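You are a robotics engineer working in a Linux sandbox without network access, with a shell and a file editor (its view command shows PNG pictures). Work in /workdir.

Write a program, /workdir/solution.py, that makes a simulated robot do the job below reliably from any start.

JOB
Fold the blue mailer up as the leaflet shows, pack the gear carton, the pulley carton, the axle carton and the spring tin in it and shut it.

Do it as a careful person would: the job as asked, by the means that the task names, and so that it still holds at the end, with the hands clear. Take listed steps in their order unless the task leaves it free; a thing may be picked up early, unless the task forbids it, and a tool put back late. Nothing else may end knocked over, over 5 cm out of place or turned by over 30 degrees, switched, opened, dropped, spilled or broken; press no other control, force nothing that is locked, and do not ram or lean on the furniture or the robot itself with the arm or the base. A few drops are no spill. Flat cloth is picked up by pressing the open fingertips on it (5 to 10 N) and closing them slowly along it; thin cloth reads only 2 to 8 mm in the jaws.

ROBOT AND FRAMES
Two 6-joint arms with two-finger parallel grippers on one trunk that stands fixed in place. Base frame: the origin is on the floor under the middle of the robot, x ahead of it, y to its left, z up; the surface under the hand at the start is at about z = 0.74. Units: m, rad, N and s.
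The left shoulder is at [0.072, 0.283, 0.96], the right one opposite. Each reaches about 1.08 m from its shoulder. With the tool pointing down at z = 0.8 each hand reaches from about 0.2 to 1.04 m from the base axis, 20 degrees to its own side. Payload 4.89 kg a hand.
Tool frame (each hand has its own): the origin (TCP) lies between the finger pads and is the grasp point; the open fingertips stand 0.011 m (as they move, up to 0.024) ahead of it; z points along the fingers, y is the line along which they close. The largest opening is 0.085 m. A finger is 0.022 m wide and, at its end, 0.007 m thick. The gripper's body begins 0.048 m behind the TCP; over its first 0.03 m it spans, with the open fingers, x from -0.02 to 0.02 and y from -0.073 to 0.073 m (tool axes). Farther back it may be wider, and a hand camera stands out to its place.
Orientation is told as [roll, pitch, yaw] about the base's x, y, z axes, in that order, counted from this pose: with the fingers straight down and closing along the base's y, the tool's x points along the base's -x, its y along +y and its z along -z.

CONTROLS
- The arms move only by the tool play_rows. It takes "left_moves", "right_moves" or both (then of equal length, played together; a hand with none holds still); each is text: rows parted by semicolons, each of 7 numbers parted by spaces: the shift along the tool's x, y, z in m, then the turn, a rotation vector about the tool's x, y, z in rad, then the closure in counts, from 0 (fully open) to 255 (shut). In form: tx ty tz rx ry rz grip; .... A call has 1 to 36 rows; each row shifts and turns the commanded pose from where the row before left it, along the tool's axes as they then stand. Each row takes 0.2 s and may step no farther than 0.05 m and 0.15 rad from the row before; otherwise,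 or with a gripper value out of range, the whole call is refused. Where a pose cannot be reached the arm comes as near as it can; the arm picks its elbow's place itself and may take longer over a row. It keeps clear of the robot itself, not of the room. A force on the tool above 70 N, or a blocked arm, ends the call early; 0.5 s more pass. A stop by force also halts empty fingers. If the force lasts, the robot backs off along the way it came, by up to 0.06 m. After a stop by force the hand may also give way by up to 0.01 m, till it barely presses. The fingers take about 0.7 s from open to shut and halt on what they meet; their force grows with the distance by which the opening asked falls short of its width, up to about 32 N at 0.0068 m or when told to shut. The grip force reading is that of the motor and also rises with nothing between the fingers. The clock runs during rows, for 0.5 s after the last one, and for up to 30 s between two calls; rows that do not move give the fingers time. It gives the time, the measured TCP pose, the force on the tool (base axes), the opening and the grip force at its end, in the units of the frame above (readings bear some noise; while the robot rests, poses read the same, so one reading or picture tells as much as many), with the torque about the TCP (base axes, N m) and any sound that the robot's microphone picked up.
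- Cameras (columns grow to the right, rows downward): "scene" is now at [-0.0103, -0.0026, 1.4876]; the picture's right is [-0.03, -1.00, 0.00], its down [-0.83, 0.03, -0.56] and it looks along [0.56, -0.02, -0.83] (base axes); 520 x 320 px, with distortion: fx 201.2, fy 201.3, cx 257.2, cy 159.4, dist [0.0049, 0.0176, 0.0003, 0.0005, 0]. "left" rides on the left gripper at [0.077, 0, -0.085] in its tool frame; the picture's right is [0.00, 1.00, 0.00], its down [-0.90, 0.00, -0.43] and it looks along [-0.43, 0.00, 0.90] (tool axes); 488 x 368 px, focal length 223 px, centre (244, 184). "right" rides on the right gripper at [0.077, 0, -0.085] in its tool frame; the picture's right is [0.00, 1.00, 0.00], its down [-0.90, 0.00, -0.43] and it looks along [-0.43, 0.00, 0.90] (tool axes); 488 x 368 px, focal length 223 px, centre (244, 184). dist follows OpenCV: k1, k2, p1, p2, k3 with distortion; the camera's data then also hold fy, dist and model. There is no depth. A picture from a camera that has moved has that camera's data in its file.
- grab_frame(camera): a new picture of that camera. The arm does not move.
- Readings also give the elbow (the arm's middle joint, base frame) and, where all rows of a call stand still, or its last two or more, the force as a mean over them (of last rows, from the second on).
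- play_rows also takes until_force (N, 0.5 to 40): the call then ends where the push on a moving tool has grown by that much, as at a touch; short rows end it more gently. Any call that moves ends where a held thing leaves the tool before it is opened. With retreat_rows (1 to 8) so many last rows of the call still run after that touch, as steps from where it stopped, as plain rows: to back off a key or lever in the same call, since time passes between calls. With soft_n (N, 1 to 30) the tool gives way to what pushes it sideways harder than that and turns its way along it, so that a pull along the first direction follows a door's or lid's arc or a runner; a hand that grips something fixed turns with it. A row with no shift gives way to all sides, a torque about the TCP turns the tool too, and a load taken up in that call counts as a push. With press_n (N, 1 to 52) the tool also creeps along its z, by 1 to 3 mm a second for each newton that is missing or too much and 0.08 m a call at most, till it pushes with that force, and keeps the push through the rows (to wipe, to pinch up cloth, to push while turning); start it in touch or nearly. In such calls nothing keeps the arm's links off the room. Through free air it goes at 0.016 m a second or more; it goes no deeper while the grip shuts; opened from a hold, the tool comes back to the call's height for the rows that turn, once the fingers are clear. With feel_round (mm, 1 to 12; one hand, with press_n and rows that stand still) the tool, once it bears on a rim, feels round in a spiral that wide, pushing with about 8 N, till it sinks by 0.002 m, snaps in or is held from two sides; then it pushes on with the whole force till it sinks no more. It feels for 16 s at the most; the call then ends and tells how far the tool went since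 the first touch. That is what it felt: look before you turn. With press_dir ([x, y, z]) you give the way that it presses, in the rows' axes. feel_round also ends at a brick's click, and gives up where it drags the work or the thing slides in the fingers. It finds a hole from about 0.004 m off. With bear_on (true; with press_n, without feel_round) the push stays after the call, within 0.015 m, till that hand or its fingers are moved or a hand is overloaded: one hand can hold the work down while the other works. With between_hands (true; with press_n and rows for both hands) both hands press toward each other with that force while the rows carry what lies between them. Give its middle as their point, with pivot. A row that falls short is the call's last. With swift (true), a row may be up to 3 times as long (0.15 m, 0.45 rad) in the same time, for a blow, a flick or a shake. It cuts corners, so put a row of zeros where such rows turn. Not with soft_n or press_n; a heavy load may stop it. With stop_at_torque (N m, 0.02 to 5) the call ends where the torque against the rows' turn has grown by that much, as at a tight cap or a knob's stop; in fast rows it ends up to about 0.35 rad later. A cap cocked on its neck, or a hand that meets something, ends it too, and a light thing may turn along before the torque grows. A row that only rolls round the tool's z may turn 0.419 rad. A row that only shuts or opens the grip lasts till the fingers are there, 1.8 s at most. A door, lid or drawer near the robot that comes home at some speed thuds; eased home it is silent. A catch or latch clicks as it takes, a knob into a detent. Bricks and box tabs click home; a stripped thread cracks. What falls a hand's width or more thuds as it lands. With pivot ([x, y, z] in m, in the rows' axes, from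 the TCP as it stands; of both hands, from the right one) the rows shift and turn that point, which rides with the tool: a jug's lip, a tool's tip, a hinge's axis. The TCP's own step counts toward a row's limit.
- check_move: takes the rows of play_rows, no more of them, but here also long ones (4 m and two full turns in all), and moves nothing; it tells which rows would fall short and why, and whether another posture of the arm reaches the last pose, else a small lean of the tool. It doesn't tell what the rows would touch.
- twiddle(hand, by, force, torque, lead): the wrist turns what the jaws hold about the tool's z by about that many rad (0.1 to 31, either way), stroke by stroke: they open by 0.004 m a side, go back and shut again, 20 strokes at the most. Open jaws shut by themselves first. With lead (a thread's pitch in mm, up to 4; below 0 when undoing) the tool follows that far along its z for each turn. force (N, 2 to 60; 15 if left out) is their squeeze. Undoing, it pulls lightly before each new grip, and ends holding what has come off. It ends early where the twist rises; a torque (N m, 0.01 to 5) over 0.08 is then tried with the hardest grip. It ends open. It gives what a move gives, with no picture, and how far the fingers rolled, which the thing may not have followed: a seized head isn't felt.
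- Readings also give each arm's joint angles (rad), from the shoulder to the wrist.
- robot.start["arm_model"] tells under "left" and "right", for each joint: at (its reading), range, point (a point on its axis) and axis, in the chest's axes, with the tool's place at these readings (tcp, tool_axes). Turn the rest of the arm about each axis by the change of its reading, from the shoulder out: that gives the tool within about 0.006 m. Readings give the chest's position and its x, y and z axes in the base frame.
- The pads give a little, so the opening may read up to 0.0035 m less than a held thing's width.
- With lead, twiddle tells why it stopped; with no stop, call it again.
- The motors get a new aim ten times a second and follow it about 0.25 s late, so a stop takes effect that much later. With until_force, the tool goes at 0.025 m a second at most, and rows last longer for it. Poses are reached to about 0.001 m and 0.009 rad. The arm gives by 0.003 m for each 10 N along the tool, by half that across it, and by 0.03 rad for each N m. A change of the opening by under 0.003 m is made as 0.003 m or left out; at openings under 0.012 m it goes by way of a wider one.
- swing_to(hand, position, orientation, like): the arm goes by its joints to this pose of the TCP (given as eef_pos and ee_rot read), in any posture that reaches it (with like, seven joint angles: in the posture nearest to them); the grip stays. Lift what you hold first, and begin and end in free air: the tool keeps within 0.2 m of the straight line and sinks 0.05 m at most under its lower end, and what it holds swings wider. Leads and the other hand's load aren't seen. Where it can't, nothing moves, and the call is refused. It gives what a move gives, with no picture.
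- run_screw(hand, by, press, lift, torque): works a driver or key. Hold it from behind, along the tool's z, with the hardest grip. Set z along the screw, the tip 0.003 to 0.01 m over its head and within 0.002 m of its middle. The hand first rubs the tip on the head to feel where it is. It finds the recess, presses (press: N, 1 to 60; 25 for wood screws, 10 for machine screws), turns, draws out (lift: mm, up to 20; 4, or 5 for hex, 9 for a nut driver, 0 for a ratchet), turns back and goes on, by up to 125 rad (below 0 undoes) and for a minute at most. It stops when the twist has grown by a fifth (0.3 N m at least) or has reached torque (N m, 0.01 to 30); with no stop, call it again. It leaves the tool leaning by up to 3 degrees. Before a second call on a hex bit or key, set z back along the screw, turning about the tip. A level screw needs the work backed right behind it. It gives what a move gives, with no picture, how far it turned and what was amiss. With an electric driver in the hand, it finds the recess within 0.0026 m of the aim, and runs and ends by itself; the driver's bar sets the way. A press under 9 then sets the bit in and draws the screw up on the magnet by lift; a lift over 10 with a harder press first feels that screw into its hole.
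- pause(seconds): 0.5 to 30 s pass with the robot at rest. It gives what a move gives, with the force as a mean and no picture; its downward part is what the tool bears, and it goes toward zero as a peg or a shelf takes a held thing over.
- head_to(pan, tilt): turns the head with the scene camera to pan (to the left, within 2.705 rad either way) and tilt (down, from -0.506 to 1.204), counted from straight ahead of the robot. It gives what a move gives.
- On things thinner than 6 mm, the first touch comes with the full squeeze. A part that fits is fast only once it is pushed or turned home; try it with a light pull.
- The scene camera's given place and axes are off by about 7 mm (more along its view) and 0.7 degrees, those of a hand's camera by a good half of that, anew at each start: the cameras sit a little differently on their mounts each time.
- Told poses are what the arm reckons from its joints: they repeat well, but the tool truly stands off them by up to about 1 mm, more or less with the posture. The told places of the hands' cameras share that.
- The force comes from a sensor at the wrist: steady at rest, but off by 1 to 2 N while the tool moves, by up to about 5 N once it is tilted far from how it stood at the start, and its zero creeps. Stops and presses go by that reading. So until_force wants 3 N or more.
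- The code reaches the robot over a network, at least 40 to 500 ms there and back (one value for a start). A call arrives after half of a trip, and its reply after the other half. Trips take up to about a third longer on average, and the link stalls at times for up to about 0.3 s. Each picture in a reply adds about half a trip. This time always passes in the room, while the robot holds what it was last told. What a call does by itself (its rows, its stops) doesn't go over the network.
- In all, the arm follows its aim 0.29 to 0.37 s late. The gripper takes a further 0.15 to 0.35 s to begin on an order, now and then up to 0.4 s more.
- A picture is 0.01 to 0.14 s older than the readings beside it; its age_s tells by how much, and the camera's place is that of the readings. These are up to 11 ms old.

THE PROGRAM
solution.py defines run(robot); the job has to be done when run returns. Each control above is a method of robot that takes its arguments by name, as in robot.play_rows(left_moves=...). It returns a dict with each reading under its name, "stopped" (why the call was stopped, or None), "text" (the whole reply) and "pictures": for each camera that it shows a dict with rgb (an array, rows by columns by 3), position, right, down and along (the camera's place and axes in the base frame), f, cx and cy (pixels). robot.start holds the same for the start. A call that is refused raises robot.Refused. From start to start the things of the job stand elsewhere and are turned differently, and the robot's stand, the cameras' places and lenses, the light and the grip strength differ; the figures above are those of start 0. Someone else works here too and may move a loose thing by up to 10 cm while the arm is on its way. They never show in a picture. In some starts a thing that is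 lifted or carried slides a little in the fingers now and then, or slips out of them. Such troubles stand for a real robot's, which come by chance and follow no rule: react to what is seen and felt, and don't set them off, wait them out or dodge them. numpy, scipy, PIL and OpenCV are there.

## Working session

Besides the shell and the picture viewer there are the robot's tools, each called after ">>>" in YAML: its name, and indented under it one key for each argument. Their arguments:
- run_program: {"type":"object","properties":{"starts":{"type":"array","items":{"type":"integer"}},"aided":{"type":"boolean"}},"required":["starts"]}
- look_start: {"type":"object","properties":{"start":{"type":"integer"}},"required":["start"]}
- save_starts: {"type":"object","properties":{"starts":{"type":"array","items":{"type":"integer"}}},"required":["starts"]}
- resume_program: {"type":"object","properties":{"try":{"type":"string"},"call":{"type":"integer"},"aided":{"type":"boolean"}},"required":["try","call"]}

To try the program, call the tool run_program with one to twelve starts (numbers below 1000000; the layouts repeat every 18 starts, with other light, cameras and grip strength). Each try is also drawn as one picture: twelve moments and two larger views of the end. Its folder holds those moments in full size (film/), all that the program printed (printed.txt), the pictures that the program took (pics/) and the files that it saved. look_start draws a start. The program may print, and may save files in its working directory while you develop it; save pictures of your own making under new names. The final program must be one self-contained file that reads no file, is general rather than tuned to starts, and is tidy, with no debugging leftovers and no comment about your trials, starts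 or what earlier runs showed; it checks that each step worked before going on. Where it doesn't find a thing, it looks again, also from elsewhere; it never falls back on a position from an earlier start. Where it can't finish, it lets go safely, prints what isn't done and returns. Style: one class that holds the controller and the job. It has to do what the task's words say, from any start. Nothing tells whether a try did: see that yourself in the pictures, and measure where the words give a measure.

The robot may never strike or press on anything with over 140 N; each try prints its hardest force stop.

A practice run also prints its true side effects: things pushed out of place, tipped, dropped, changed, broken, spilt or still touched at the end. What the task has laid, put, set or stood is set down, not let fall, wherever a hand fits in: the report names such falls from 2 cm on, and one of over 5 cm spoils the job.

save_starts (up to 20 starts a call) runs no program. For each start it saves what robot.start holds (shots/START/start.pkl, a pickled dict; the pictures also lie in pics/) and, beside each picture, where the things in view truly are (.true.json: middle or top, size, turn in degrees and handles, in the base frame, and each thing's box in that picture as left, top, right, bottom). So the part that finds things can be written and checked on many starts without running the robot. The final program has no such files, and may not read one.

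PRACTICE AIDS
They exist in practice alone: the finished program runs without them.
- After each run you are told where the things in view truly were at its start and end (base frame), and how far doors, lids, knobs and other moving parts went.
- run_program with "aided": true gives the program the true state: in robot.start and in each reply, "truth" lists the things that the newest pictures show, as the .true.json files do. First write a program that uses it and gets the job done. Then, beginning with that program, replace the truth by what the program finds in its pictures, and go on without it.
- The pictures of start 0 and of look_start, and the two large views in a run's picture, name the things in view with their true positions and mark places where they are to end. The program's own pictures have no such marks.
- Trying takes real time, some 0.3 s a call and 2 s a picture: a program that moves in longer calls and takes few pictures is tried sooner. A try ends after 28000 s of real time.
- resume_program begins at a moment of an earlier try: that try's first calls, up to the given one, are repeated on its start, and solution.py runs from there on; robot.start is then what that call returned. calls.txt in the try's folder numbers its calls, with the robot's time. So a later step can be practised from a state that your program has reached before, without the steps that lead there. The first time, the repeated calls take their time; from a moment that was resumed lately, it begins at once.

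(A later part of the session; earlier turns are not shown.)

```bash
cd /workdir; cat src/a_head.py src/b_control.py
```

```text
"""Folds the blue mailer, packs the three cartons and the tin in it and shuts it.

Lengths are millimetres, angles degrees and forces newtons. The mailer frame has its origin on the
table under the middle of the mailer's floor, x to the right, y toward the lid and z up. A side is
-1 (left) or +1 (right). One hand holds the card while the other folds it.
"""
import re
from collections import namedtuple
from functools import partial
from itertools import permutations

import cv2
import numpy as np
from scipy import ndimage
from scipy.spatial import ConvexHull
from scipy.spatial.transform import Rotation

LEFT, RIGHT, SCENE = "left", "right", "scene"
HAND = {-1: LEFT, 1: RIGHT}
SIDE = {LEFT: -1, RIGHT: 1}
POINTING_DOWN = np.diag([-1.0, 1.0, -1.0])
CARD = 3.0
CELL = 5.0
TRIES = 6

Pose = namedtuple("Pose", "tcp axes width")
Fit = namedtuple("Fit", "state share score")
Item = namedtuple("Item", "length width rounding grip_turn drop nudge slot")

# In packing order. The hand cannot reach the walls with a carton in it, so each is set down at
# `drop`, slid by `nudge` toward the lid, let go and pushed to `slot`. `grip_turn` is the angle from
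# its length to the line of the jaws.
ITEMS = {
    "gear carton": Item(70, 48, 0, 0, (-15, 12), 15, (-49, 27)),
    "pulley carton": Item(60, 44, 0, 0, (-15, -28), 6.5, (-53, -21.5)),
    "axle carton": Item(80, 26, 0, 90, (42, 2), 0, (42, 37)),
    "spring tin": Item(52, 52, 26, 0, (26, -13), 0, (26, -13)),
}
ITEM_HEIGHT = 18.0


def vec(*values):
    return np.array(values, float)


def sin(angle):
    return np.sin(np.radians(angle))


def cos(angle):
    return np.cos(np.radians(angle))


def heading(direction):
    return np.degrees(np.arctan2(direction[1], direction[0]))


def wrap(angle):
    return (angle + 180) % 360 - 180


def unit(vectors):
    return vectors / (np.linalg.norm(vectors, axis=-1, keepdims=True) + 1e-12)


def turn(x=0.0, y=0.0, z=0.0):
    """The rotation matrix of a rotation vector."""
    return cv2.Rodrigues(np.radians(vec(x, y, z)))[0]


def pointing(azimuth, lean_x=0.0, lean_y=0.0):
    """Tool axes: fingers down, the camera's side toward the azimuth, the wrist leaning toward +x and +y."""
    return turn(x=-lean_y) @ turn(y=lean_x) @ turn(z=azimuth + 180) @ POINTING_DOWN


def cut_panels():
    """The blank: name -> (parent, point on the crease, axis of the crease, outline)."""
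    def mirrored(half):
        return half + [(-x, y) for x, y in reversed(half)]

    panels = {"floor": (None, None, None, mirrored([(108, -61.5), (108, 61.5)]))}
    for end, name in ((-1, "front"), (1, "back")):
        panels[name] = ("floor", (0, 61.5 * end), (end, 0), mirrored([(105, 61.5 * end), (105, 124.5 * end)]))
    panels["lid"] = ("back", (0, 124.5), (1, 0), mirrored([(97, 124.5), (97, 244.2)]))
    panels["tuck"] = ("lid", (0, 244.2), (1, 0), mirrored([(92.5, 244.2), (92.5, 278), (90, 288), (81, 297.5), (71, 300.5)]))
    for side, hand in HAND.items():
        def add(name, parent, half):
            outline = [(side * x, y) for x, y in half]
            panels[f"{hand} {name}"] = (parent, (outline[0][0], 0), (0, -side), outline)

        def strip(near, far, near_half, far_half):
            return [(near, -near_half), (far, -far_half), (far, far_half), (near, near_half)]

        for end, name in ((-1, "front"), (1, "back")):
            ear = [(105, 64.5), (162.2, 65), (162.2, 106), (138, 119.6), (105, 122.3)]
            add(f"{name} ear", name, [(x, y * end) for x, y in ear])
        add("outer wall", "floor", strip(108, 171.3, 62.5, 62.5))
        add("rim", f"{hand} outer wall", strip(171.3, 178.2, 58.3, 58.3))
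        add("inner wall", f"{hand} rim", strip(178.2, 238.5, 58.3, 55.3))
        add("wing", "lid", [(97, 125), (111, 129.7), (123, 138.5), (138, 156), (150.7, 177), (150.7, 218), (97, 237.3)])
    return panels


PANELS = cut_panels()
CREASES = [name for name in PANELS if name != "floor"]

class MailerJob:
    """The controller and the job. A step that goes wrong raises RuntimeError and is tried again."""

    def __init__(self, robot):
        self.robot = robot
        self.reply = robot.start
        self.goal = {hand: Pose(*self.measured(hand), self.opening(hand)) for hand in SIDE}
        self.holds, self.stage, self.expected, self.margin = {}, None, {}, 36
        self.state = {"x": 0.0, "y": 0.0, "yaw": 0.0, "z": 740.0, **dict.fromkeys(CREASES, 0.0),
                      **{(camera, i): 0.0 for camera in (LEFT, RIGHT, SCENE) for i in range(6)}}
        self.table_colour, self.table, self.items = {}, {}, {}
        self.model_card()

    # ---------------------------------------------------------------- readings and frames

    def note(self, reply):
        self.reply = {**self.reply, **reply}
        return reply

    def measured(self, hand):
        axes = Rotation.from_euler("xyz", self.reply[hand + "_ee_rot"]).as_matrix() @ POINTING_DOWN
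        return 1000 * vec(*self.reply[hand + "_eef_pos"]), axes

    def opening(self, hand):
        return 1000 * self.reply[hand + "_gripper_width"]

    def shoulder(self, hand):
        start = self.robot.start
        return 1000 * (vec(*start["chest position"]) + start["arm_model"][hand]["point"][0])

    @staticmethod
    def tip_length(width):
        """How far the fingertips stand ahead of the TCP."""
        return np.interp(width, [0, 18, 31, 45, 58, 72, 85.3], [24.5, 24.6, 23.8, 22.2, 19.9, 16, 11.2])

    @property
    def frame(self):
        return turn(z=self.state["yaw"]), vec(self.state["x"], self.state["y"], self.state["z"])

    def to_mailer(self, point):
        axes, origin = self.frame
        return (point - origin) @ axes

    def to_base(self, point):
        axes, origin = self.frame
        return origin + point @ axes.T

    def tip(self, hand, offset=(0, 0, 0)):
        tcp, axes = self.measured(hand)
        return self.to_mailer(tcp + axes @ (vec(0, 0, self.tip_length(self.opening(hand))) + offset))

    def force(self, hand):
        return vec(*self.reply[hand + "_wrist_force"]) @ self.frame[0]

    def pose(self, point, axes, width=0.0, offset=(0, 0, 0)):
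        """The pose that puts the middle of the fingertips, or a spot offset from it, at a point of the mailer frame."""
        axes = self.frame[0] @ axes
        return Pose(self.to_base(vec(*point)) - axes @ (vec(0, 0, self.tip_length(width)) + offset), axes, width)

    def leeway(self, hand, tcp, axes):
        """About how far the tool may stray from here before the arm is at a limit or meets the robot."""
        side, wrist = SIDE[hand], tcp - 242 * axes[:, 2]
        x, y, z = np.moveaxis(wrist - self.shoulder(hand), -1, 0)
        span = np.hypot(x, y)
        ahead = np.sqrt(np.maximum(span ** 2 - 133 ** 2, 1))
        swing = np.degrees(np.arctan2(y, x) - side * np.arctan2(133, ahead))
        pitch = np.degrees(np.arctan2(axes[0, 2] * cos(swing) + axes[1, 2] * sin(swing), -axes[2, 2]))
        stretch = np.hypot(ahead - 100 * cos(pitch), z - 100 * sin(pitch))
        outward = cos(pitch) * (axes[0, 0] * cos(swing) + axes[1, 0] * sin(swing)) + sin(pitch) * axes[2, 0]
        roll_left = np.degrees(np.arccos(np.clip(outward, -1, 1))) - 5
        from_other = np.linalg.norm((wrist - self.shoulder(HAND[-side]))[..., :2], axis=-1)
        from_trunk = np.minimum(tcp[..., 0], wrist[..., 0]) + np.maximum(abs(wrist[..., 1]) - 450, 0) - 215
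        return np.min([817 - stretch, stretch - 164, span - 208 + 1.2 * np.minimum(pitch, 0), 4 * roll_left,
                       from_other - 285 - 0.2 * (z - 100), from_trunk], axis=0)

    def in_reach(self, hand, pose):
        """The pose, drawn toward the middle of the arm's range as far as is needed."""
        home = vec(480, -300 * SIDE[hand], pose.tcp[2])
        places = np.linspace(pose.tcp, home, 40)
        return pose._replace(tcp=places[np.minimum(self.leeway(hand, places, pose.axes), 12).argmax()])

    # ---------------------------------------------------------------- motion

    def between(self, hand, a, b, step, rows):
        """Rows from one pose to the next; the hand rolls the way that keeps its last joint off its stop."""
        def angles(pose):
            lean_x, lean_y, roll = Rotation.from_matrix(pose.axes @ POINTING_DOWN).as_euler("XYZ", degrees=True)
            away = heading(pose.tcp - 242 * pose.axes[:, 2] - self.shoulder(hand)) - 12 * SIDE[hand]
            return vec(lean_x, lean_y, away + wrap(roll - away))

        first, last = angles(a), angles(b)
        if abs(wrap(last[2] - first[2])) < 30:
            last[2] = first[2] + wrap(last[2] - first[2])
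        count = int(max(rows, np.ceil(np.linalg.norm(b.tcp - a.tcp) / step), np.ceil(np.linalg.norm(last - first) / 7.5)))
        while True:
            turns = Rotation.from_euler("XYZ", np.linspace(first, last, count + 1), degrees=True)
            if (turns[:-1].inv() * turns[1:]).magnitude().max() < 0.145:
                break
            count += 1
        places = np.linspace(a.tcp, b.tcp, count + 1)
        return [Pose(tcp, axes @ POINTING_DOWN, b.width) for tcp, axes in zip(places[1:], turns[1:].as_matrix())]

    def row(self, hand, pose):
        """The row of play_rows that takes a hand on to a pose."""
        last, self.goal[hand] = self.goal[hand], pose
        change = np.r_[(pose.tcp - last.tcp) @ last.axes / 1000, Rotation.from_matrix(last.axes.T @ pose.axes).as_rotvec()]
        closure = np.interp(pose.width, [0, 2.7, 8, 12.6, 18, 31.3, 45.1, 58.5, 72.2, 85.3], [255, 245, 230, 215, 200, 160, 120, 80, 40, 0])
        return " ".join(f"{value:.6f}" for value in change) + f" {round(float(closure))}"

    def play(self, paths, **options):
        """One call of play_rows, with a path for one hand or for both; gives why it stopped."""
        moves = {hand + "_moves": ";".join(self.row(hand, pose) for pose in path) for hand, path in paths.items()}
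        try:
            reply = self.note(self.robot.play_rows(**moves, **options))
        except self.robot.Refused as refusal:
            for hand in paths:
                self.settle(hand)
            raise RuntimeError(f"a move was refused: {refusal}") from refusal
        return reply["stopped"] or ("out of reach" if "out of reach" in reply["text"] else "")

    def move(self, hand, *poses, step=40, rows=1, slack=12, **options):
        """Takes a hand through poses, in steps no longer than `step` and with at least `rows` rows to each.

        At the end of its range the hand may fall short by `slack`; if it misses by more, later plans keep a wider margin.
        """
        def rows_through(targets):
            return [row for a, b in zip([self.goal[hand], *targets], targets) for row in self.between(hand, a, b, step, rows)]

        path, restarts = rows_through(poses), 0
        while path:
            part, path = path[:36], path[36:]
            stopped = self.play({hand: part}, **options)
            if not stopped:
                continue
            self.settle(hand)
            restarts += 1
            if "held thing" in stopped and restarts < 6:
                rest = part[min(int(re.search(r"row (\d+)", stopped)[1]), len(part)) - 1:]
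                path = rows_through(rest[:1]) + rest[1:] + path
            elif stopped == "out of reach" and np.linalg.norm(self.goal[hand].tcp - part[-1].tcp) < slack:
                path = rows_through(path[:1]) + path[1:]
            else:
                self.margin += 15 * (stopped == "out of reach")
                raise RuntimeError(f"the {hand} hand did not get through: {stopped}")

    def settle(self, hand):
        """Takes the measured pose as the commanded one."""
        self.goal[hand] = Pose(*self.measured(hand), self.goal[hand].width)

    def shift(self, hand, by, **options):
        self.move(hand, self.goal[hand]._replace(tcp=self.goal[hand].tcp + self.frame[0] @ by), **options)

    def set_jaws(self, hand, width, rows=4):
        self.move(hand, self.goal[hand]._replace(width=width), rows=rows)

    def pause(self, seconds):
        self.note(self.robot.pause(seconds=seconds))

    def touch_down(self, hand, depth=25, force=4):
        """Lowers the hand till it touches; gives the height of the fingertips."""
        start = self.goal[hand]
        path = self.between(hand, start, start._replace(tcp=start.tcp - (0, 0, depth)), 3, 1)
        stopped = self.play({hand: path}, until_force=force)
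        if "as much as was asked" in stopped:
            self.goal[hand] = start._replace(tcp=vec(*start.tcp[:2], self.measured(hand)[0][2]))
        elif stopped:
            self.settle(hand)
        return self.tip(hand)[2]

    def land(self, hand, point, axes, offset):
        """Sets the shut fingertips on the table beside the card; gives their height."""
        self.move(hand, self.pose((*point[:2], 60), axes, 0, offset), self.pose((*point[:2], 25), axes, 0, offset))
        height = self.touch_down(hand, 32)
        if height > 2.2:
            raise RuntimeError("the fingertip came down on something")
        return height

    def feel_edge(self, hand, direction, force, first=5.0):
        """Steps along the table till the card's edge pushes back."""
        before = self.force(hand) @ direction
        self.shift(hand, direction * first - (0, 0, 0.5), step=2)
        for _ in range(10):
            push = before - self.force(hand) @ direction
            if push > force - 0.7:
                return
            self.shift(hand, direction * (1.8 if push < 2.5 else max((force - push) / 3, 0.7)))
        raise RuntimeError("the fingertip did not meet the card's edge")

    def bear_down(self, hand, force):
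        """Presses down, and keeps pressing while the other hand works."""
        down = [float(value) for value in -self.goal[hand].axes[2]]
        self.move(hand, self.goal[hand], rows=4, press_n=force, press_dir=down, bear_on=True)
        self.settle(hand)
        self.holds[hand] = force

    def rise(self, hand, height):
        """Goes straight up from wherever the hand is, pressed in or not."""
        for _ in range(2):
            self.settle(hand)
            if self.tip(hand)[2] < height - 5:
                self.shift(hand, (0, 0, height - self.tip(hand)[2]), slack=60)
        self.settle(hand)

    def overhead(self, hand, target, height, swing=0.0, width=0.0):
        """A pose for a view of a target on the table, with the camera swung from the side that faces the shoulder."""
        azimuth = heading(self.shoulder(hand) - target) + swing
        place = vec(target[0] + 38 * cos(azimuth), target[1] + 38 * sin(azimuth), self.state["z"] + height)
        return self.in_reach(hand, Pose(place + (0, 0, self.tip_length(width)), pointing(azimuth), width))

    def park(self, hand, work=None):
        """Takes the hand high up to its own side, out of the way of work at a point or at the mailer."""
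        side, work = SIDE[hand], self.frame[1] if work is None else work
        parked = self.overhead(hand, vec(420, -side * np.clip(430 - side * work[1], 150, 500), 0), 300, 80 * side)
        if np.linalg.norm(self.measured(hand)[0] - parked.tcp) > 15:
            self.settle(hand)
            above = self.goal[hand]._replace(tcp=vec(*self.goal[hand].tcp[:2], parked.tcp[2]))
            self.move(hand, self.in_reach(hand, above), parked, step=48, slack=90)

    @staticmethod
    def perch_place(side):
        """Where a hand waits between steps: in front of its corner of the mailer, which its camera sees between the jaws."""
        return vec(170 * side, -70, 200), pointing(-90 + 50 * side, 17 * side, -14)

    def perch(self, hand):
        if abs(wrap(self.state["yaw"] + 80)) > 65:
            self.park(hand)
        else:
            self.move(hand, self.in_reach(hand, self.pose(*self.perch_place(SIDE[hand]), 85)), slack=70)
```

```bash
cd /workdir; cat src/d_plan.py src/g_job.py
```

```text
    # ---------------------------------------------------------------- making room

    def stages(self):
        """For each stage of the work, its most awkward poses and the spots where a fingertip lands on the table."""
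        def pinch(side):
            return [(HAND[side], (45 * side, -61.5, 38), pointing(90 - 90 * side, 20 * side))]

        def ears(side):
            return [(HAND[side], *self.ear_contact(side, *where)) for where in ((1, -36), (1, -36, 100), (1, 60), (-1, -36, 100), (-1, 90))]

        def wall(side):
            return [(HAND[side], (x * side, 0, z), pointing(-90)) for x, z in ((250, 0), (250, 60), (100, 15), (100, 110))]

        def wing(side):
            return [(HAND[side], (x * side, y, z), pointing(90 + 90 * side, 62 * side)) for x, y, z in ((188, 114, 163), (75, 50, 135))]

        shutting = [(RIGHT, (110, -5, 66), pointing(0, 17)), (LEFT, (0, 115, 260), pointing(180, 0, 18)),
                    (LEFT, (0, -74, 68), pointing(180, 0, -25))]
        return {
            "walls": ([(LEFT, (-178, 0, 0), pointing(180, -30)), (RIGHT, (-119, 233, 60), pointing(20)),
                       (RIGHT, (-119, 172, 125), pointing(5, -10, 13)), (RIGHT, (-85, -132, 0), pointing(0)),
                       (RIGHT, (-78, -60, 55), pointing(0, 0, -12)), (RIGHT, (-70, 115, 50), pointing(0, 0, 40)),
                       (RIGHT, (-70, 150, 150), pointing(0, 0, 25)), (RIGHT, (125, 70, 135), pointing(0, 10, 10))],
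                      [(-122, 240), (-85, -137)]),
            "right ears": (pinch(-1) + ears(1), []),
            "left side": (pinch(1) + ears(-1) + wall(-1), [(-253, 0)]),
            "right side": (pinch(-1) + wall(1) + wing(1), [(253, 0)]),
            "lid flaps": (pinch(1) + wing(-1) + [(LEFT, (0, 61, 294), pointing(180)), (LEFT, (0, 150, 155), pointing(180, 0, -29))], []),
            "packing": (shutting + [(LEFT, (42, 0, 5), pointing(180)), (LEFT, (26, -13, 105), pointing(-90))], []),
            "shutting": (shutting, []),
        }

    def outline(self):
        """Points round the mailer's panels, in the mailer frame."""
        return np.unique(np.round(self.to_mailer(self.border_points(self.state)) * (1, 1, 0) / 6) * 6, axis=0)[::2]

    def from_items(self, names):
        """The distance of each cell of the map from the named items."""
        distances = [self.outside_item(name, self.items[name], self.table["grid"])[0] for name in names if name in self.items]
        return np.min(distances + [np.full(self.table["taken"].shape, 1000.0)], axis=0)

    def shortfall(self, layer, places, wanted):
        """By how much the nearest of some places (last axis but one) is nearer than wanted, on a map of distances."""
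        return np.maximum((wanted - self.map_value(layer, places)).max(-1), 0)

    def awkwardness(self, stage, origins, yaw, from_taken, from_items):
        """What it costs to work a stage with the mailer at each origin; about 10 is worth a slide."""
        (poses, landings), axes = stage, turn(z=yaw)
        leeway = np.min([self.leeway(hand, origins + axes @ (point - 24.5 * tool[:, 2]), axes @ tool) for hand, point, tool in poses], axis=0)
        hands = np.array([point - back * tool[:, 2] for *_, point, tool in poses + [self.perch_place(side) for side in HAND]
                          for back in (0, 100, 200, 300)])
        cost = np.maximum(self.margin - leeway, 0) ** 2 / 14
        cost += self.shortfall(self.table["from tall"], origins[..., None, :] + hands @ axes.T, 75 - hands[:, 2] / 4) / 2
        for x, y in landings:
            spot = origins[..., None, :] + axes @ (x, y, 0)
            cost += 4 * self.shortfall(self.table["from edge"], spot, 25) + 4 * self.shortfall(from_taken, spot, 35)
            cost += 2 * self.shortfall(self.table["from tall"], spot, 70) + 5 * (self.shortfall(from_items, spot, 28) > 0)
        return cost

    def plan_slide(self, name, reluctance):
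        """The cheapest way, as places (x, y, yaw), to where a stage can be worked; staying is a way of one place."""
        stages, outline = self.stages(), self.outline()
        stage, *later = list(stages.values())[list(stages).index(name):]
        from_taken, from_items, from_edge = self.distances(self.table["taken"]), self.from_items(ITEMS), self.table["from edge"]
        if self.awkwardness(stage, self.frame[1], self.state["yaw"], from_taken, from_items) < reluctance:
            return vec(self.state["x"], self.state["y"], self.state["yaw"])[None]
        origins = self.level_grid(self.frame[1], 300, 10, self.state["z"])
        yaws = self.state["yaw"] + np.arange(-180, 181, 5)
        crossing, staying = np.full((2, len(yaws), *origins.shape[:2]), 1e4)
        floor = np.array([(x, y, 0) for x in (-108, 108) for y in (-61.5, 61.5)])
        for index, yaw in enumerate(yaws):
            if abs(yaw + 80) > max(abs(self.state["yaw"] + 80), 55) + 11:
                continue
            card, corners, core = (origins[:, :, None] + points @ turn(z=yaw).T for points in (outline, floor, 0.75 * floor))
            crossing[index] = (0.2 + 0.15 * self.shortfall(from_taken, card, 22) ** 2 + 0.2 * self.shortfall(from_items, card, 8)
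                               + self.shortfall(from_edge, core, 15))
            staying[index] = (self.awkwardness(stage, origins, yaw, from_taken, from_items)
                              + sum(np.minimum(self.awkwardness(other, origins, yaw, from_taken, from_items) / 2, 7) for other in later)
                              + 2 * self.shortfall(from_edge, corners, 15) + 2 * self.shortfall(self.table["from tall"], card, 20)
                              + (max(abs(yaw + 80) - 25, 0) / 5) ** 2)
        here = tuple(size // 2 for size in crossing.shape)
        staying[here] -= reluctance
        cost = np.full(crossing.shape, np.inf)
        cost[here] = 0
        for _ in range(70):
            cost = np.minimum(cost, crossing + np.minimum(ndimage.minimum_filter(cost, 3) + 0.1, ndimage.minimum_filter(
                cost, footprint=ndimage.generate_binary_structure(3, 1))))
        way = [np.unravel_index((cost + staying).argmin(), cost.shape)]
        while way[-1] != here:
            corner = np.maximum(np.subtract(way[-1], 1), 0)
            around = cost[tuple(slice(low, i + 2) for low, i in zip(corner, way[-1]))]
            way.append(tuple(corner + np.unravel_index(around.argmin(), around.shape)))
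        return np.array([(*origins[row, column, :2], yaws[index]) for index, row, column in reversed(way)])

    def needed_room(self, way, stages):
        """The distance of each cell of the map from where the mailer will pass and the fingertips will land."""
        grid = self.table["grid"]
        swept = np.any([self.silhouette({**self.state, "x": x, "y": y, "yaw": yaw}, grid) for x, y, yaw in way], axis=0)
        landings = [way[-1, :2] + turn(z=way[-1, 2])[:2, :2] @ spot for name in stages for spot in self.stages()[name][1]]
        return np.min([self.distances(swept)] + [np.linalg.norm(grid[..., :2] - spot, axis=-1) - 22 for spot in landings], axis=0)

    def make_room(self, stage):
        """Slides the mailer to where both arms can work on it, and sets aside the items that are in the way."""
        names = list(self.stages())
        for count in range(14):
            way = self.plan_slide(stage, 10 + 1.5 * count)
            room = self.needed_room(way, [stage])
            wanted = 6 if len(way) > 1 else -np.inf
            in_the_way = [name for name in self.items if not self.in_mailer(name)
                          and (room[self.from_items([name]) < 0].min() < wanted or any(
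                              self.outside_item(name, self.items[name], self.to_base(vec(*spot, 0)))[0] < 28
                              for spot in self.stages()[stage][1] if len(way) == 1))]
            if not in_the_way and len(way) == 1:
                return
            for hand in SIDE:
                self.park(hand)
            for name in in_the_way:
                self.set_aside(name, self.needed_room(way, names[names.index(stage):]))
            if not in_the_way:
                self.slide(way[:9])

    def ride(self, pose, way):
        """The poses of a hand that rides with the mailer along a way."""
        origin, turns = self.frame[1], [turn(z=yaw - self.state["yaw"]) for yaw in way[:, 2]]
        return [Pose(vec(*place[:2], origin[2]) + turned @ (pose.tcp - origin), turned @ pose.axes, pose.width)
                for place, turned in zip(way, turns)]

    def ease(self, hand, path):
        """The least room that a hand has along a path, within its range and from tall things."""
        return min(min(self.leeway(hand, tcp, axes), self.map_value(self.table["from tall"], tcp) - 55) for tcp, axes, _ in path)

    def slide(self, way):
        """Takes the mailer along a way of places (x, y, yaw)."""
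        way = ndimage.zoom(np.vstack([way[:1], (way[:-2] + way[1:-1] + way[2:]) / 3, way[-1:]]), (2, 1), order=1)
        self.expected = dict(zip(("x", "y", "yaw"), way[-1]))
        if self.state["front"] > 70:
            self.drag_by_wall(way)
        else:
            self.drag_flat(np.vstack([way, 2 * way[-1] - way[-2]]))
        self.locate()

    def drag_by_wall(self, way):
        hand = max(SIDE, key=lambda hand: self.ease(hand, self.ride(self.pose(*self.wall_grip(SIDE[hand])), way)))
        self.perch(hand)
        self.pinch_wall(SIDE[hand])
        self.move(hand, *self.ride(self.goal[hand], way))
        self.set_jaws(hand, 30)
        self.rise(hand, 150)

    def drag_flat(self, way):
        """Presses the fingertips of both hands on the card, far apart so that it also follows their turn."""
        def stroke(hand, spot):
            middle = self.ride(self.pose((*spot, 0), np.eye(3)), way)[len(way) // 2].tcp
            axes = pointing(heading(self.shoulder(hand) - middle) - way[len(way) // 2, 2])
            down = [self.pose((*spot, height), axes) for height in (28, 18, 9, 3, -2, -2)]
            along = self.ride(down[-1], way)
            return down + along + [along[-1]._replace(tcp=along[-1].tcp + (0, 0, up)) for up in (0, 0, 15, 50, 90, 130, 170)]

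        def merit(paths):
            abreast = min(left.tcp[1] - right.tcp[1] for left, right in zip(paths[LEFT], paths[RIGHT]))
            return min(*(self.ease(hand, path) for hand, path in paths.items()), 40) + abreast / 8

        spots = [(-190, 0), (190, 0)] + ([(0, -95), (0, 205)] if self.state["back"] < 10 else [])
        paths = max(({LEFT: stroke(LEFT, a), RIGHT: stroke(RIGHT, b)} for a, b in permutations(spots, 2)
                     if np.hypot(*np.subtract(a, b)) > 260), key=merit)
        for hand, (first, *_) in paths.items():
            self.move(hand, self.in_reach(hand, first._replace(tcp=first.tcp + (0, 0, 270))), first._replace(tcp=first.tcp + (0, 0, 90)), first)
        stopped = self.play(paths)
        if stopped:
            raise RuntimeError(f"the hands did not get through: {stopped}")
    # ---------------------------------------------------------------- the job

    def retreat(self):
        """Frees each hand that is not holding the mailer, and takes it up."""
        for hand in SIDE:
            if hand not in self.holds:
                self.settle(hand)
                self.set_jaws(hand, min(self.opening(hand) + 12, 85))
                if self.tip(hand)[2] < 150:
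                    self.shift(hand, self.frame[0].T @ self.goal[hand].axes[:, 2] * -70, slack=80)
                above = self.goal[hand]._replace(tcp=self.goal[hand].tcp + (0, 0, max(200 - self.tip(hand)[2], 0)))
                self.move(hand, self.in_reach(hand, above), slack=60)

    def recover(self, hands):
        """After a mishap: lets go, and looks at the mailer and the items anew, moving the hands in the given order."""
        self.retreat()
        if not self.table:
            return
        self.let_go()
        for hand in hands:
            self.perch(hand)
        self.locate()
        for hand in hands:
            self.park(hand)
        views = self.look(SCENE, LEFT, RIGHT)
        for name in ITEMS:
            if not self.in_mailer(name):
                self.see_item(name, views, 160)

    def attempt(self, what, step, *arguments):
        for count in range(TRIES):
            try:
                if count:
                    self.recover((LEFT, RIGHT) if count % 2 else (RIGHT, LEFT))
                return step(*arguments)
            except RuntimeError as mishap:
                print(f"Mishap in {what}: {mishap}.")
        raise RuntimeError(f"{what} did not work")

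    def take_hold(self, stage):
        """Lets go, makes room for a stage, and takes hold of the mailer as the stage needs it."""
        self.let_go()
        self.locate()
        self.make_room(stage)
        for hand in SIDE:
            self.perch(hand)
        self.locate()
        before = self.frame[1]
        {"walls": self.hold_panel, "right ears": partial(self.hold_wall, -1, 18), "left side": partial(self.hold_wall, 1, 18),
         "right side": partial(self.hold_wall, -1, 30), "lid flaps": partial(self.hold_wall, 1, 30, 32, 15),
         "packing": lambda: None, "shutting": self.hold_rim}[stage]()
        self.locate()
        if np.linalg.norm(self.frame[1] - before) > 8:
            raise RuntimeError("the mailer has moved")
        self.stage = stage

    def fold(self, stage, hand, action, limits):
        """Makes a fold unless the cameras show its creases within their limits, and checks it."""
        def done():
            return all(low <= self.state[name] <= high for name, (low, high) in limits.items())

        if self.stage != stage and not done():
            self.take_hold(stage)
        if done():
            return
        for holder, force in list(self.holds.items()):
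            if self.force(holder)[2] < 0.4 * force:
                self.bear_down(holder, force)
        action()
        self.perch(hand)
        expected = self.expected
        self.locate()
        if not done():
            self.expected = expected
            raise RuntimeError("the fold did not stay")

    def steps(self):
        """The job, as (what, method, its arguments)."""
        def ears(side, stage):
            return [(f"folding the {HAND[side]} {wall} ear", self.fold, stage, HAND[side], partial(self.fold_ear, side, end),
                     {f"{HAND[side]} {wall} ear": (75, 115)}) for end, wall in ((1, "back"), (-1, "front"))]

        def wall(side, stage):
            return (f"rolling the {HAND[side]} wall", self.fold, stage, HAND[side], partial(self.roll_side, side),
                    {f"{HAND[side]} outer wall": (84, 96)})

        def wing(side, stage):
            return (f"folding the {HAND[side]} wing", self.fold, stage, HAND[side], partial(self.fold_wing, side),
                    {f"{HAND[side]} wing": (83, 110)})

        return [
            ("finding the blank", self.survey),
            ("lifting the back wall", self.fold, "walls", RIGHT, self.lift_back, {"back": (50, 110)}),
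            ("raising the front wall", self.fold, "walls", RIGHT, self.raise_front, {"front": (80, 105)}),
            ("squaring the back wall", self.fold, "walls", RIGHT, self.press_back, {"back": (82, 105)}),
            ("straightening the lid", self.fold, "walls", RIGHT, self.straighten_lid, {"lid": (-15, 6)}),
            *ears(1, "right ears"), *ears(-1, "left side"), wall(-1, "left side"), wall(1, "right side"),
            wing(1, "right side"), wing(-1, "lid flaps"),
            ("creasing the tuck flap", self.fold, "lid flaps", LEFT, self.crease_tuck, {"tuck": (35, 90)}),
            *[(f"packing the {name}", self.pack, name) for name in ITEMS],
            ("checking the contents", self.check_contents),
            ("shutting the lid", self.fold, "shutting", LEFT, self.shut_lid, {"lid": (85, 100)}),
        ]

    def run(self):
        left = self.steps()
        try:
            while left:
                self.attempt(*left[0])
                left.pop(0)
        except RuntimeError as mishap:
            print(f"Giving up: {mishap}")
        try:
            self.holds.clear()
            self.retreat()
        except RuntimeError as mishap:
            print(f"Backing off: {mishap}")
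        print("Not done: " + ", ".join(step[0] for step in left) if left else "The mailer is folded, packed and shut.")


def run(robot):
    MailerJob(robot).run()
```

```bash
cd /workdir; cat src/e_fold.py
```

```text
    # ---------------------------------------------------------------- holding

    def hold_panel(self):
        """The left hand presses the flat left side on the table."""
        axes = pointing(180, -30)
        self.move(LEFT, self.pose((-178, 0, 120), axes, 70), self.pose((-178, 0, 25), axes, 70))
        if self.touch_down(LEFT, 30) > 14:
            raise RuntimeError("the fingertips came down on something")
        self.bear_down(LEFT, 45)

    def wall_grip(self, side, x=45, lean=20):
        """Where and how the hand of this side pinches the front wall."""
        return self.card_point("front", x * side, -98), pointing(90 - 90 * side, lean * side)

    def pinch_wall(self, side, *where):
        hand, (grip, axes) = HAND[side], self.wall_grip(side, *where)
        self.move(hand, self.pose(grip + (30 * side, 0, 92), axes, 35))
        self.move(hand, self.pose(grip, axes, 35), step=25)
        self.move(hand, self.pose(grip, axes), rows=6)
        if self.opening(hand) > 6:
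            raise RuntimeError("the jaws did not close on the front wall")

    def hold_wall(self, side, force, *where):
        """The hand of this side pinches the front wall and presses it down."""
        self.pinch_wall(side, *where)
        self.bear_down(HAND[side], force)
        if self.tip(HAND[side])[2] < 22:
            raise RuntimeError("the front wall is not in the jaws")

    def hold_rim(self):
        """The right hand presses on the rim of the right wall, clear of the lid."""
        axes, offset = pointing(0, 17), (-3, 0, 0)
        self.move(RIGHT, self.pose((135, -5, 125), axes, 50, offset), self.pose((109.5, -5, 78), axes, 50, offset))
        if self.touch_down(RIGHT, 20) < 62:
            raise RuntimeError("the fingertips missed the rim")
        self.bear_down(RIGHT, 25)

    def let_go(self):
        self.stage = None
        while self.holds:
            hand, _ = self.holds.popitem()
            self.settle(hand)
            if self.goal[hand].width < 30:
                self.set_jaws(hand, 30)
            self.rise(hand, 150)
            self.perch(hand)

    # ---------------------------------------------------------------- front and back walls

    def lift_back(self):
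        """Lifts the lid by the edge of its left wing, and so bends the back wall up."""
        x, offset, inward = -119, (0, 5.5, 0), vec(sin(20), -cos(20), 0)

        def arc(angle, radius):
            return vec(x, 61.5 + radius * cos(angle), 1.5 + radius * sin(angle))

        def on_edge(angle, radius, depth, lean=0.0):
            axes = pointing(np.interp(angle, [10, 60], [20, 0]), -np.interp(angle, [0, 30], [0, 10]), lean)
            return self.pose(arc(angle, radius) - depth * vec(0, sin(lean), cos(lean)), axes, 0, offset)

        def on_face(angle, radius):
            axes = pointing(0, -10, np.interp(angle, [90, 120], [15, 0]))
            return self.pose(arc(angle, radius) + 1.5 * vec(0, sin(angle), -cos(angle)), axes, 0, offset)

        edge = self.card_point("left wing", x, 229.5)
        self.expected = {"back": 67, "lid": 16}
        self.move(RIGHT, self.in_reach(RIGHT, self.pose((x + 40, 120, max(150, edge[2] + 130)), pointing(0))))
        if edge[2] < 18:
            ground = self.land(RIGHT, vec(x, 229, 0) - 6 * inward, pointing(20), offset)
            self.feel_edge(RIGHT, inward, 7)
            radius = self.tip(RIGHT, offset)[1] - 61.5
            self.move(RIGHT, *[on_edge(angle, radius - 3 - max(angle - 10, 0) / 10, 2 + angle / 10)
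                               for angle in (1, 2, 4, 6, 8, 10, 13, 16, 20, 24, 28, *[31] * 16)])
            self.move(RIGHT, *[on_edge(angle, radius + out, depth)
                               for angle, out, depth in ((24, 2, 4), (18, 8, 5), (10, 6, 8), (7, 3, 8), (0, 2, 1 - ground))], step=10)
            self.feel_edge(RIGHT, inward, 4.5, first=2.5)
            start, radius = 2.4, self.tip(RIGHT, offset)[1] - 63.5
        else:
            start, radius = heading(edge[1:] - (61.5, 1.5)), min(np.hypot(edge[1] - 61.5, edge[2] - 1.5) - 1, 166)
            self.move(RIGHT, on_edge(start, radius + 12, -50), on_edge(start, radius + 12, 8), on_edge(start, radius, 8), step=20)
        self.move(RIGHT, *[on_edge(angle, radius, 8, np.interp(angle, [15, 55], [0, 15]))
                           for angle in (3.4, 5.4, 7.4, 10.4, 14.4, 19.4, 25.4, 31.4, 37.4, 46, 52, 58, 66) if angle > start])
        self.move(RIGHT, *[on_face(angle, radius - 7 - (angle - 66) / 20) for angle in (72, 80, 90, 100, 110, 120, 130, 140)], step=15)
        self.pause(5)
        self.move(RIGHT, *[on_face(angle, radius - 10) for angle in (125, 110, 95, 80, 68)])
        self.move(RIGHT, *[self.in_reach(RIGHT, self.pose(point, pointing(0))) for point in ((x - 30, 125, 270), (-60, 60, 290))])

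    def raise_front(self):
        """Lifts the front wall by its edge, then bends it far over so that it springs back upright."""
        x, offset, axes = -85, (0, -5.5, 0), pointing(0)

        def arc(angle, radius):
            return vec(x, -61.5 - radius * cos(angle), 1.5 + radius * sin(angle))

        def on_edge(angle, radius, depth):
            return self.pose(arc(angle, radius) - (0, 0, depth), axes, 0, offset)

        def on_face(angle, inward=0.0):
            point = arc(angle, 52) + vec(inward, -1.5 * sin(angle), -1.5 * cos(angle))
            return self.pose(point, pointing(0, 0, -np.interp(angle, [70, 110], [0, 15])), 0, offset)

        start = self.state["front"]
        self.expected = {"front": 90, "left front ear": -23, "right front ear": -23}
        self.move(RIGHT, self.pose((x, -135, 120), axes, 0, offset))
        if start < 8:
            ground = self.land(RIGHT, (x, -130), axes, offset)
            self.feel_edge(RIGHT, vec(0, 1, 0), 14)
            radius = -66 - self.tip(RIGHT, offset)[1]
            self.move(RIGHT, *[on_edge(angle, radius, 2 + angle / 20) for angle in range(3, 40, 3)], *[on_edge(39, radius, 4)] * 12)
            self.move(RIGHT, on_edge(30, 66, 4), on_edge(15, 70, 4), self.pose((x, -130, ground + 1.5), axes, 0, offset))
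            start = 0
        else:
            self.move(RIGHT, on_edge(max(min(start, 70), 12), 78, 13), step=20)
        self.move(RIGHT, *[on_edge(angle, np.interp(angle, [12, 50], [62, 61]), np.interp(angle, [12, 50], [13, 9]))
                           for angle in (12, 16, 20, 25, 30, 35, 40, 45, 50) if angle > start])
        self.move(RIGHT, on_edge(np.clip(start, 60, 69), 62, 9), on_edge(70, 63, 10), on_face(80), on_face(90),
                  *[on_face(angle, np.interp(angle, [100, 140], [0, 15])) for angle in (100, 110, 120, 130, 140, 150, 162)], rows=2)
        self.pause(7)
        self.move(RIGHT, *[on_face(angle) for angle in (140, 120, 100, 80)],
                  self.pose((x, -100, 60), axes, 0, offset), self.pose((x, -100, 130), axes, 0, offset))

    def press_back(self):
        """Reaches behind the lid and bends the back wall far over, so that it springs back upright."""
        x, offset = -70, (0, 5.5, 0)

        def on_face(angle, lean):
            point = (x, 61.5 + 52 * cos(angle) + 1.5 * sin(angle), 1.5 + 52 * sin(angle) - 1.5 * cos(angle))
            return self.pose(point, pointing(0, 0, lean), 0, offset)

        def above(y, z, lean):
            return self.in_reach(RIGHT, self.pose((x, y, z), pointing(0, 0, lean)))

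        self.expected = {"back": 91, "lid": 13, "front": 88, "left back ear": -17, "right back ear": -17}
        self.move(RIGHT, self.pose((100, -60, 290), pointing(0)), above(20, 285, 0), above(150, 270, 0), above(150, 150, 25),
                  self.pose((x, 115, 50), pointing(0, 0, 38), 0, offset), on_face(60, 40))
        self.move(RIGHT, *[on_face(angle, np.interp(angle, [75, 90, 110, 125], [40, 32, 18, 5]))
                           for angle in (70, 80, 90, 100, 115, 125, 135, 145, 153, 162)], rows=2)
        self.pause(7)
        self.move(RIGHT, on_face(140, 5), on_face(120, 15), on_face(100, 30), on_face(80, 40),
                  self.pose((x, 130, 60), pointing(0, 0, 35)), above(150, 150, 20), above(130, 280, 0),
                  self.pose((120, 0, 290), pointing(0)))

    def straighten_lid(self):
        """Pinches the right wing and bends the lid back, so that it stands upright and leaves room for the hands."""
        def at(back, lid, width=0.0, twist=0.0, up=70.0):
            tilt = back + lid - 90
            point = (125 + 0.18 * (up - 70), 61.5 + 63 * cos(back) - up * sin(tilt), 1.5 + 63 * sin(back) + up * cos(tilt))
            return self.pose(point, pointing(0, 10, twist - tilt), width)

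        back, lid = self.state["back"], self.state["lid"]
        self.expected = {"back": 87, "lid": 0}
        self.move(RIGHT, self.pose((160, -30, 280), pointing(0), 70), at(back, lid, 70, up=190), at(back, lid, 70, up=71))
        self.move(RIGHT, at(back, lid, up=71), rows=6)
        self.move(RIGHT, at(85, lid - 8, twist=8, up=67), at(85, -5, twist=9, up=66), *[at(85, -13, twist=10, up=66)] * 12, step=10)
        self.move(RIGHT, at(90, -3, up=67), *[at(99, 2, twist=3, up=68)] * 5, at(90, 0, up=69), step=10)
        self.move(RIGHT, at(90, 0, 50), rows=5)
        self.move(RIGHT, at(90, 0, 50, up=150))

    # ---------------------------------------------------------------- ears and side walls

    @staticmethod
    def ear_contact(side, end, fold, back_off=0.0):
        """Where the shut fingertips are, and the tool's axes, when they have pushed an ear to an angle."""
        along, normal = vec(side * cos(fold), -end * sin(fold), 0), vec(side * sin(fold), end * cos(fold), 0)
        if end < 0:
            azimuth, lean_x, lean_y = -90, np.interp(fold, [0, 90, 150], [10, 14, 5]), np.interp(fold, [100, 145], [0, 9])
        else:
            azimuth, lean_x, lean_y = (np.interp(fold, [0, 30, 60, 90], values)
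                                       for values in ([0, -30, -60, -90], [38, 33, 16, 6], [0, -14, -22, -16]))
        axes = pointing(azimuth if side > 0 else 180 - azimuth, side * lean_x, lean_y)
        corners = np.array([(a * x, b * y, -z) for x, y, z in ((11, 5.5, 0), (7.5, 12, 9.5), (11, 5.5, 30), (7.5, 12, 30))
                            for a in (1, -1) for b in (1, -1)])
        hinge = vec(105 * side, 61.5 * end, np.interp(fold, [0, 100], [34, 16]))
        stand_off = CARD / 2 - (corners @ axes.T @ normal).min()
        return hinge + np.interp(fold, [30, 90], [41, 45]) * along + stand_off * normal - back_off * axes[:, 2], axes

    def fold_ear(self, side, end):
        """Sweeps an ear far into the box, so that it springs back square to its wall."""
        hand, wall = HAND[side], "back" if end > 0 else "front"

        def at(fold, back_off=0.0):
            return self.pose(*self.ear_contact(side, end, fold, back_off))

        self.expected = {f"{hand} {wall} ear": 89}
        start = min(self.state[f"{hand} {wall} ear"] - 19, 55)
        start = -36 if start < 0 else start
        if end > 0:
            self.move(hand, self.in_reach(hand, self.pose((235 * side, 105 if start < 0 else 0, 200), pointing(90 - 90 * side, 20 * side))))
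        self.move(hand, at(start, 100), at(start))
        self.move(hand, *[at(fold) for fold in np.linspace(-20, 152, 16) if fold > start], step=10)
        self.pause(6)
        self.move(hand, at(130), at(110), at(90), at(72), at(72, 90))

    def roll_side(self, side):
        """Stands the outer wall up by the side's edge, then closes the jaws over it to roll the inner wall in."""
        hand, axes, inward = HAND[side], pointing(-90), vec(-side, 0, 0)
        facing = np.sign(axes[:, 1] @ inward)

        def chain(outer, rolled, along):
            """The point (|x|, z) on the inner wall's outside, for the outer wall's angle and the sum of the next two."""
            angles = vec(outer, outer + min(0.7 * rolled, 97), outer + rolled, outer + rolled - 90)
            return vec(108, 1.5) + vec(cos(angles), sin(angles)) @ (63.3, 6.9, along, 1.5)

        def at(point, face=5.5, depth=0.0, width=0.0):
            return self.pose((side * point[0], 0, point[1] - depth), axes, width, (0, facing * (face + width / 2), 0))

        height = self.card_point(f"{hand} inner wall", 238.5 * side, 0)[2]
        self.expected = {f"{hand} outer wall": 89.6, f"{hand} rim": 92, f"{hand} inner wall": 87}
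        self.move(hand, at((255, 130)))
        if height < 10:
            ground = self.land(hand, (245 * side, 0), axes, (0, 5.5 * facing, 0))
            self.feel_edge(hand, inward, 6)
            self.state["x"], self.state["y"], _ = self.to_base(vec(self.tip(hand, (0, 5.5 * facing, 0))[0] - 239 * side, 0, 0))
            self.move(hand, *[at(chain(outer, rolled, 61.5) - (2.4, 0.5 - ground)) for outer, rolled in (
                (1, 2), (2, 5), (3, 9), (3, 14), (3, 20), (3, 27), (3, 34), (3, 42), (3, 50))])
            self.pause(6)
            self.move(hand, *[at(chain(3, rolled, 61.5) - (0.7, -ground)) for rolled in (40, 30, 20)], at((245, 24)), at((247, 4)), step=10)
            height = 0
        else:
            self.move(hand, at((255, np.clip(height - 22, 4, 70))))
        lift = [(chain(outer, rolled, 61.5), 11.5, 20)
                for outer, rolled in ((0, 21), (3, 27), (6, 35), (10, 43), (14, 51), (18, 59), (22, 68))]
        lift += [(chain(outer, 70, 51), 11.5, 9.5) for outer in (30, 40, 50)]
        self.move(hand, *[at(*where) for where in lift if where[0][1] > min(height, 90)],
                  *[at(chain(outer, 72, 40)) for outer in (60, 70, 80, 86, 91)], step=10)
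        self.move(hand, at(chain(89, 75, 40), width=10), *[at(chain(89, 76, 40 + 0.17 * width), 0, 0, width)
                                                         for width in (20, 30, 40, 50, 60, 70)], rows=4)
        for rolled in (90, 105, 120, 132, 144, 152, 159):
            point = chain(90, rolled, np.interp(rolled, [132, 159], [52, 61]))
            self.move(hand, at(point, 0, 0, np.interp(rolled, [105, 144], [118, 110]) - point[0]), rows=6)
            if self.force(hand)[2] > 20:
                raise RuntimeError(f"the {hand} inner wall jams")
        for _ in range(4):
            for width in (22, 17, 12):
                self.move(hand, at((109.8 - width, DEEP), 0, 0, width), rows=6)
            self.move(hand, at((104.5, DEEP), 0), rows=8)
            if self.opening(hand) < 12:
                break
        self.move(hand, self.pose((104.5 * side, 0, DEEP), axes, 30), rows=5)
        self.move(hand, self.pose((104.5 * side, 0, 110), axes, 30))
        self.move(hand, self.pose((101 * side, 0, 100), axes), self.pose((101 * side, 0, 76), axes), rows=4)
        self.touch_down(hand)
        self.shift(hand, (0, 0, -10.5), step=1)
        self.rise(hand, 120)

    # ---------------------------------------------------------------- the lid

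    def on_lid(self, lid, x, up, forward=0.0):
        """A point given from the lid's crease, along the lid and out of its inner face, for its lean from upright."""
        crease = self.card_point("back", 0, 124.5)
        return vec(x, crease[1] - up * sin(lid) - forward * cos(lid), crease[2] + up * cos(lid) - forward * sin(lid))

    def lid_lean(self):
        return self.state["back"] + self.state["lid"] - 90

    def fold_wing(self, side):
        """One finger pushes the wing round; then the jaws squeeze wing and lid together."""
        hand, lid = HAND[side], max(self.lid_lean(), 1)
        axes, front = turn(x=lid) @ pointing(90 + 90 * side, 62 * side), turn(x=lid) @ (0, -1, 0)
        facing = np.sign(axes[:, 1] @ front)
        corners = np.array([(a * x, facing * y, -z) for x, y, z in ((11, 0, 0), (11, 5.5, 0), (7.5, 12, 9.5)) for a in (1, -1)])

        def at(x, forward, width, back_off=0.0):
            return self.pose(self.on_lid(lid, side * x, 70, forward) - back_off * axes[:, 2], axes, width, (0, facing * width / 2, 0))

        def on_wing(fold, radius, width, give=0.0):
            stand_off = CARD / 2 - (corners @ axes.T @ (vec(side * sin(fold), 0, 0) - cos(fold) * front)).min()
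            return at(97 + radius * cos(fold) + stand_off * sin(fold), give + radius * sin(fold) - stand_off * cos(fold), width)

        start = self.state[f"{hand} wing"]
        self.expected = {f"{hand} wing": 92.5}
        self.move(hand, self.in_reach(hand, self.pose((225 * side, 50, 220), pointing(-90 - 45 * side, 20 * side), 60)))
        if start < 20:
            behind = 70 * sin(lid - self.lid_lean()) + 20
            self.move(hand, at(135, -behind - 2, 60, 60), at(132, -behind, 60))
        else:
            pose = on_wing(min(start, 90) - 15, 42, 62)
            self.move(hand, pose._replace(tcp=pose.tcp - 80 * pose.axes[:, 2]), pose)
        self.move(hand, *[on_wing(fold, np.interp(fold, [0, 45, 100], [35, 38, 42]), 60, np.interp(fold, [0, 8, 45, 100], [0, 9, 10, 6]))
                          for fold in (0, 8, 16, 25, 35, 45, 55, 70, 85, 100) if start < 20 or fold > min(start, 90)], step=6)
        for fold in (112, 124, 134, 143, 151, 158):
            width = 42 * sin(fold) + 4.5 + np.interp(fold, [112, 135], [6, 1])
            self.move(hand, on_wing(fold, 42, width, np.interp(fold, [100, 134], [6, 0])), rows=6)
        self.pause(6)
        self.move(hand, on_wing(140, 42, 38), on_wing(120, 42, 50), on_wing(95, 42, 62), rows=5)
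        pose = on_wing(80, 42, 62)
        self.move(hand, pose, pose._replace(tcp=pose.tcp - 80 * pose.axes[:, 2]),
                  self.in_reach(hand, self.pose((225 * side, 20, 220), pointing(-90 - 45 * side, 20 * side), 62)))

    def crease_tuck(self):
        """Pinches the tuck flap and creases it while taking the lid back, which also opens the box for packing."""
        def at(lid, tuck, twist=0.0, width=0.0, along=38.0):
            point = self.on_lid(lid, 0, 119.7) + along * vec(0, -sin(lid + tuck), cos(lid + tuck))
            return self.pose(point, pointing(180, 0, -(lid + tuck + twist)), width)

        lid, tuck = self.lid_lean(), self.state["tuck"]
        self.expected = {"lid": 58.6 - self.state["back"], "tuck": 50.6}
        self.move(LEFT, self.in_reach(LEFT, self.pose((-170, -40, 300), pointing(200), 70)), at(lid, tuck, 0, 70, 110), at(lid, tuck, 0, 70, 40))
        self.move(LEFT, at(lid, tuck, along=40), rows=6)
        path = [at(*angles) for angles in ((-3, 12, 14), (-12, 28, 10), (-30, 50, 6), (-48, 72, 4), (-62, 88, 3)) if angles[1] > tuck + 5]
        self.move(LEFT, at(lid, tuck, 8, along=37), *path, step=8)
        self.pause(6)
        self.move(LEFT, at(-48, 70), at(-34, 52), step=10)
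        self.move(LEFT, at(-34, 52, 0, 50), rows=5)
        self.move(LEFT, at(-34, 52, 0, 50, 110), self.in_reach(LEFT, self.pose((-120, 0, 290), pointing(200), 50)))

    def shut_lid(self):
        """A finger on the tuck flap brings the lid down and steers the flap behind the front wall; then it presses the lid home."""
        def at(lid, tuck, stand_off):
            angle = lid + tuck
            lean = np.interp(angle, [20, 90, 170], [18, 0, -25])
            along, face = (35, 5.5) if angle + lean < 90 else (24, -5.5)
            point = (self.on_lid(lid, 0, 119.7) + along * vec(0, -sin(angle), cos(angle))
                     + (CARD / 2 + stand_off) * vec(0, cos(angle), sin(angle)) + face * vec(0, cos(lean), -sin(lean)))
            return self.pose(point, pointing(180, 0, lean))

        lid, tuck, axes = self.lid_lean(), self.state["tuck"], pointing(180)
        self.expected = {"lid": 181 - self.state["back"], "tuck": 88}
        if lid < 70:
            behind = at(lid, tuck, 14)
            self.move(LEFT, self.in_reach(LEFT, self.pose((-110, -20, 290), axes)),
                      self.in_reach(LEFT, behind._replace(tcp=behind.tcp + (0, 0, 55))), behind)
            path = ((lid + 5, tuck, 0), (-10, 53, -1), (5, 55, -1), (18, 68, -1.5), (30, 80, -2), (38, 90, -3), (45, 100, -4),
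                    (50, 108, -5), (55, 114, -5), (62, 115, -5), (69, 112, -4), (76, 106, -3))
            self.move(LEFT, *[at(angle, max(fold, tuck), press) for angle, fold, press in path if angle > lid], step=6)
            self.move(LEFT, at(76, 104, 0), at(76, 104, 12), step=4)
        self.move(LEFT, self.pose((0, -75, 125), axes), self.pose((0, -45, 125), axes), self.pose((0, -45, 105), axes))
        self.touch_down(LEFT, 45, 15)
        self.pause(4)
        self.rise(LEFT, 150)
        self.let_go()
```

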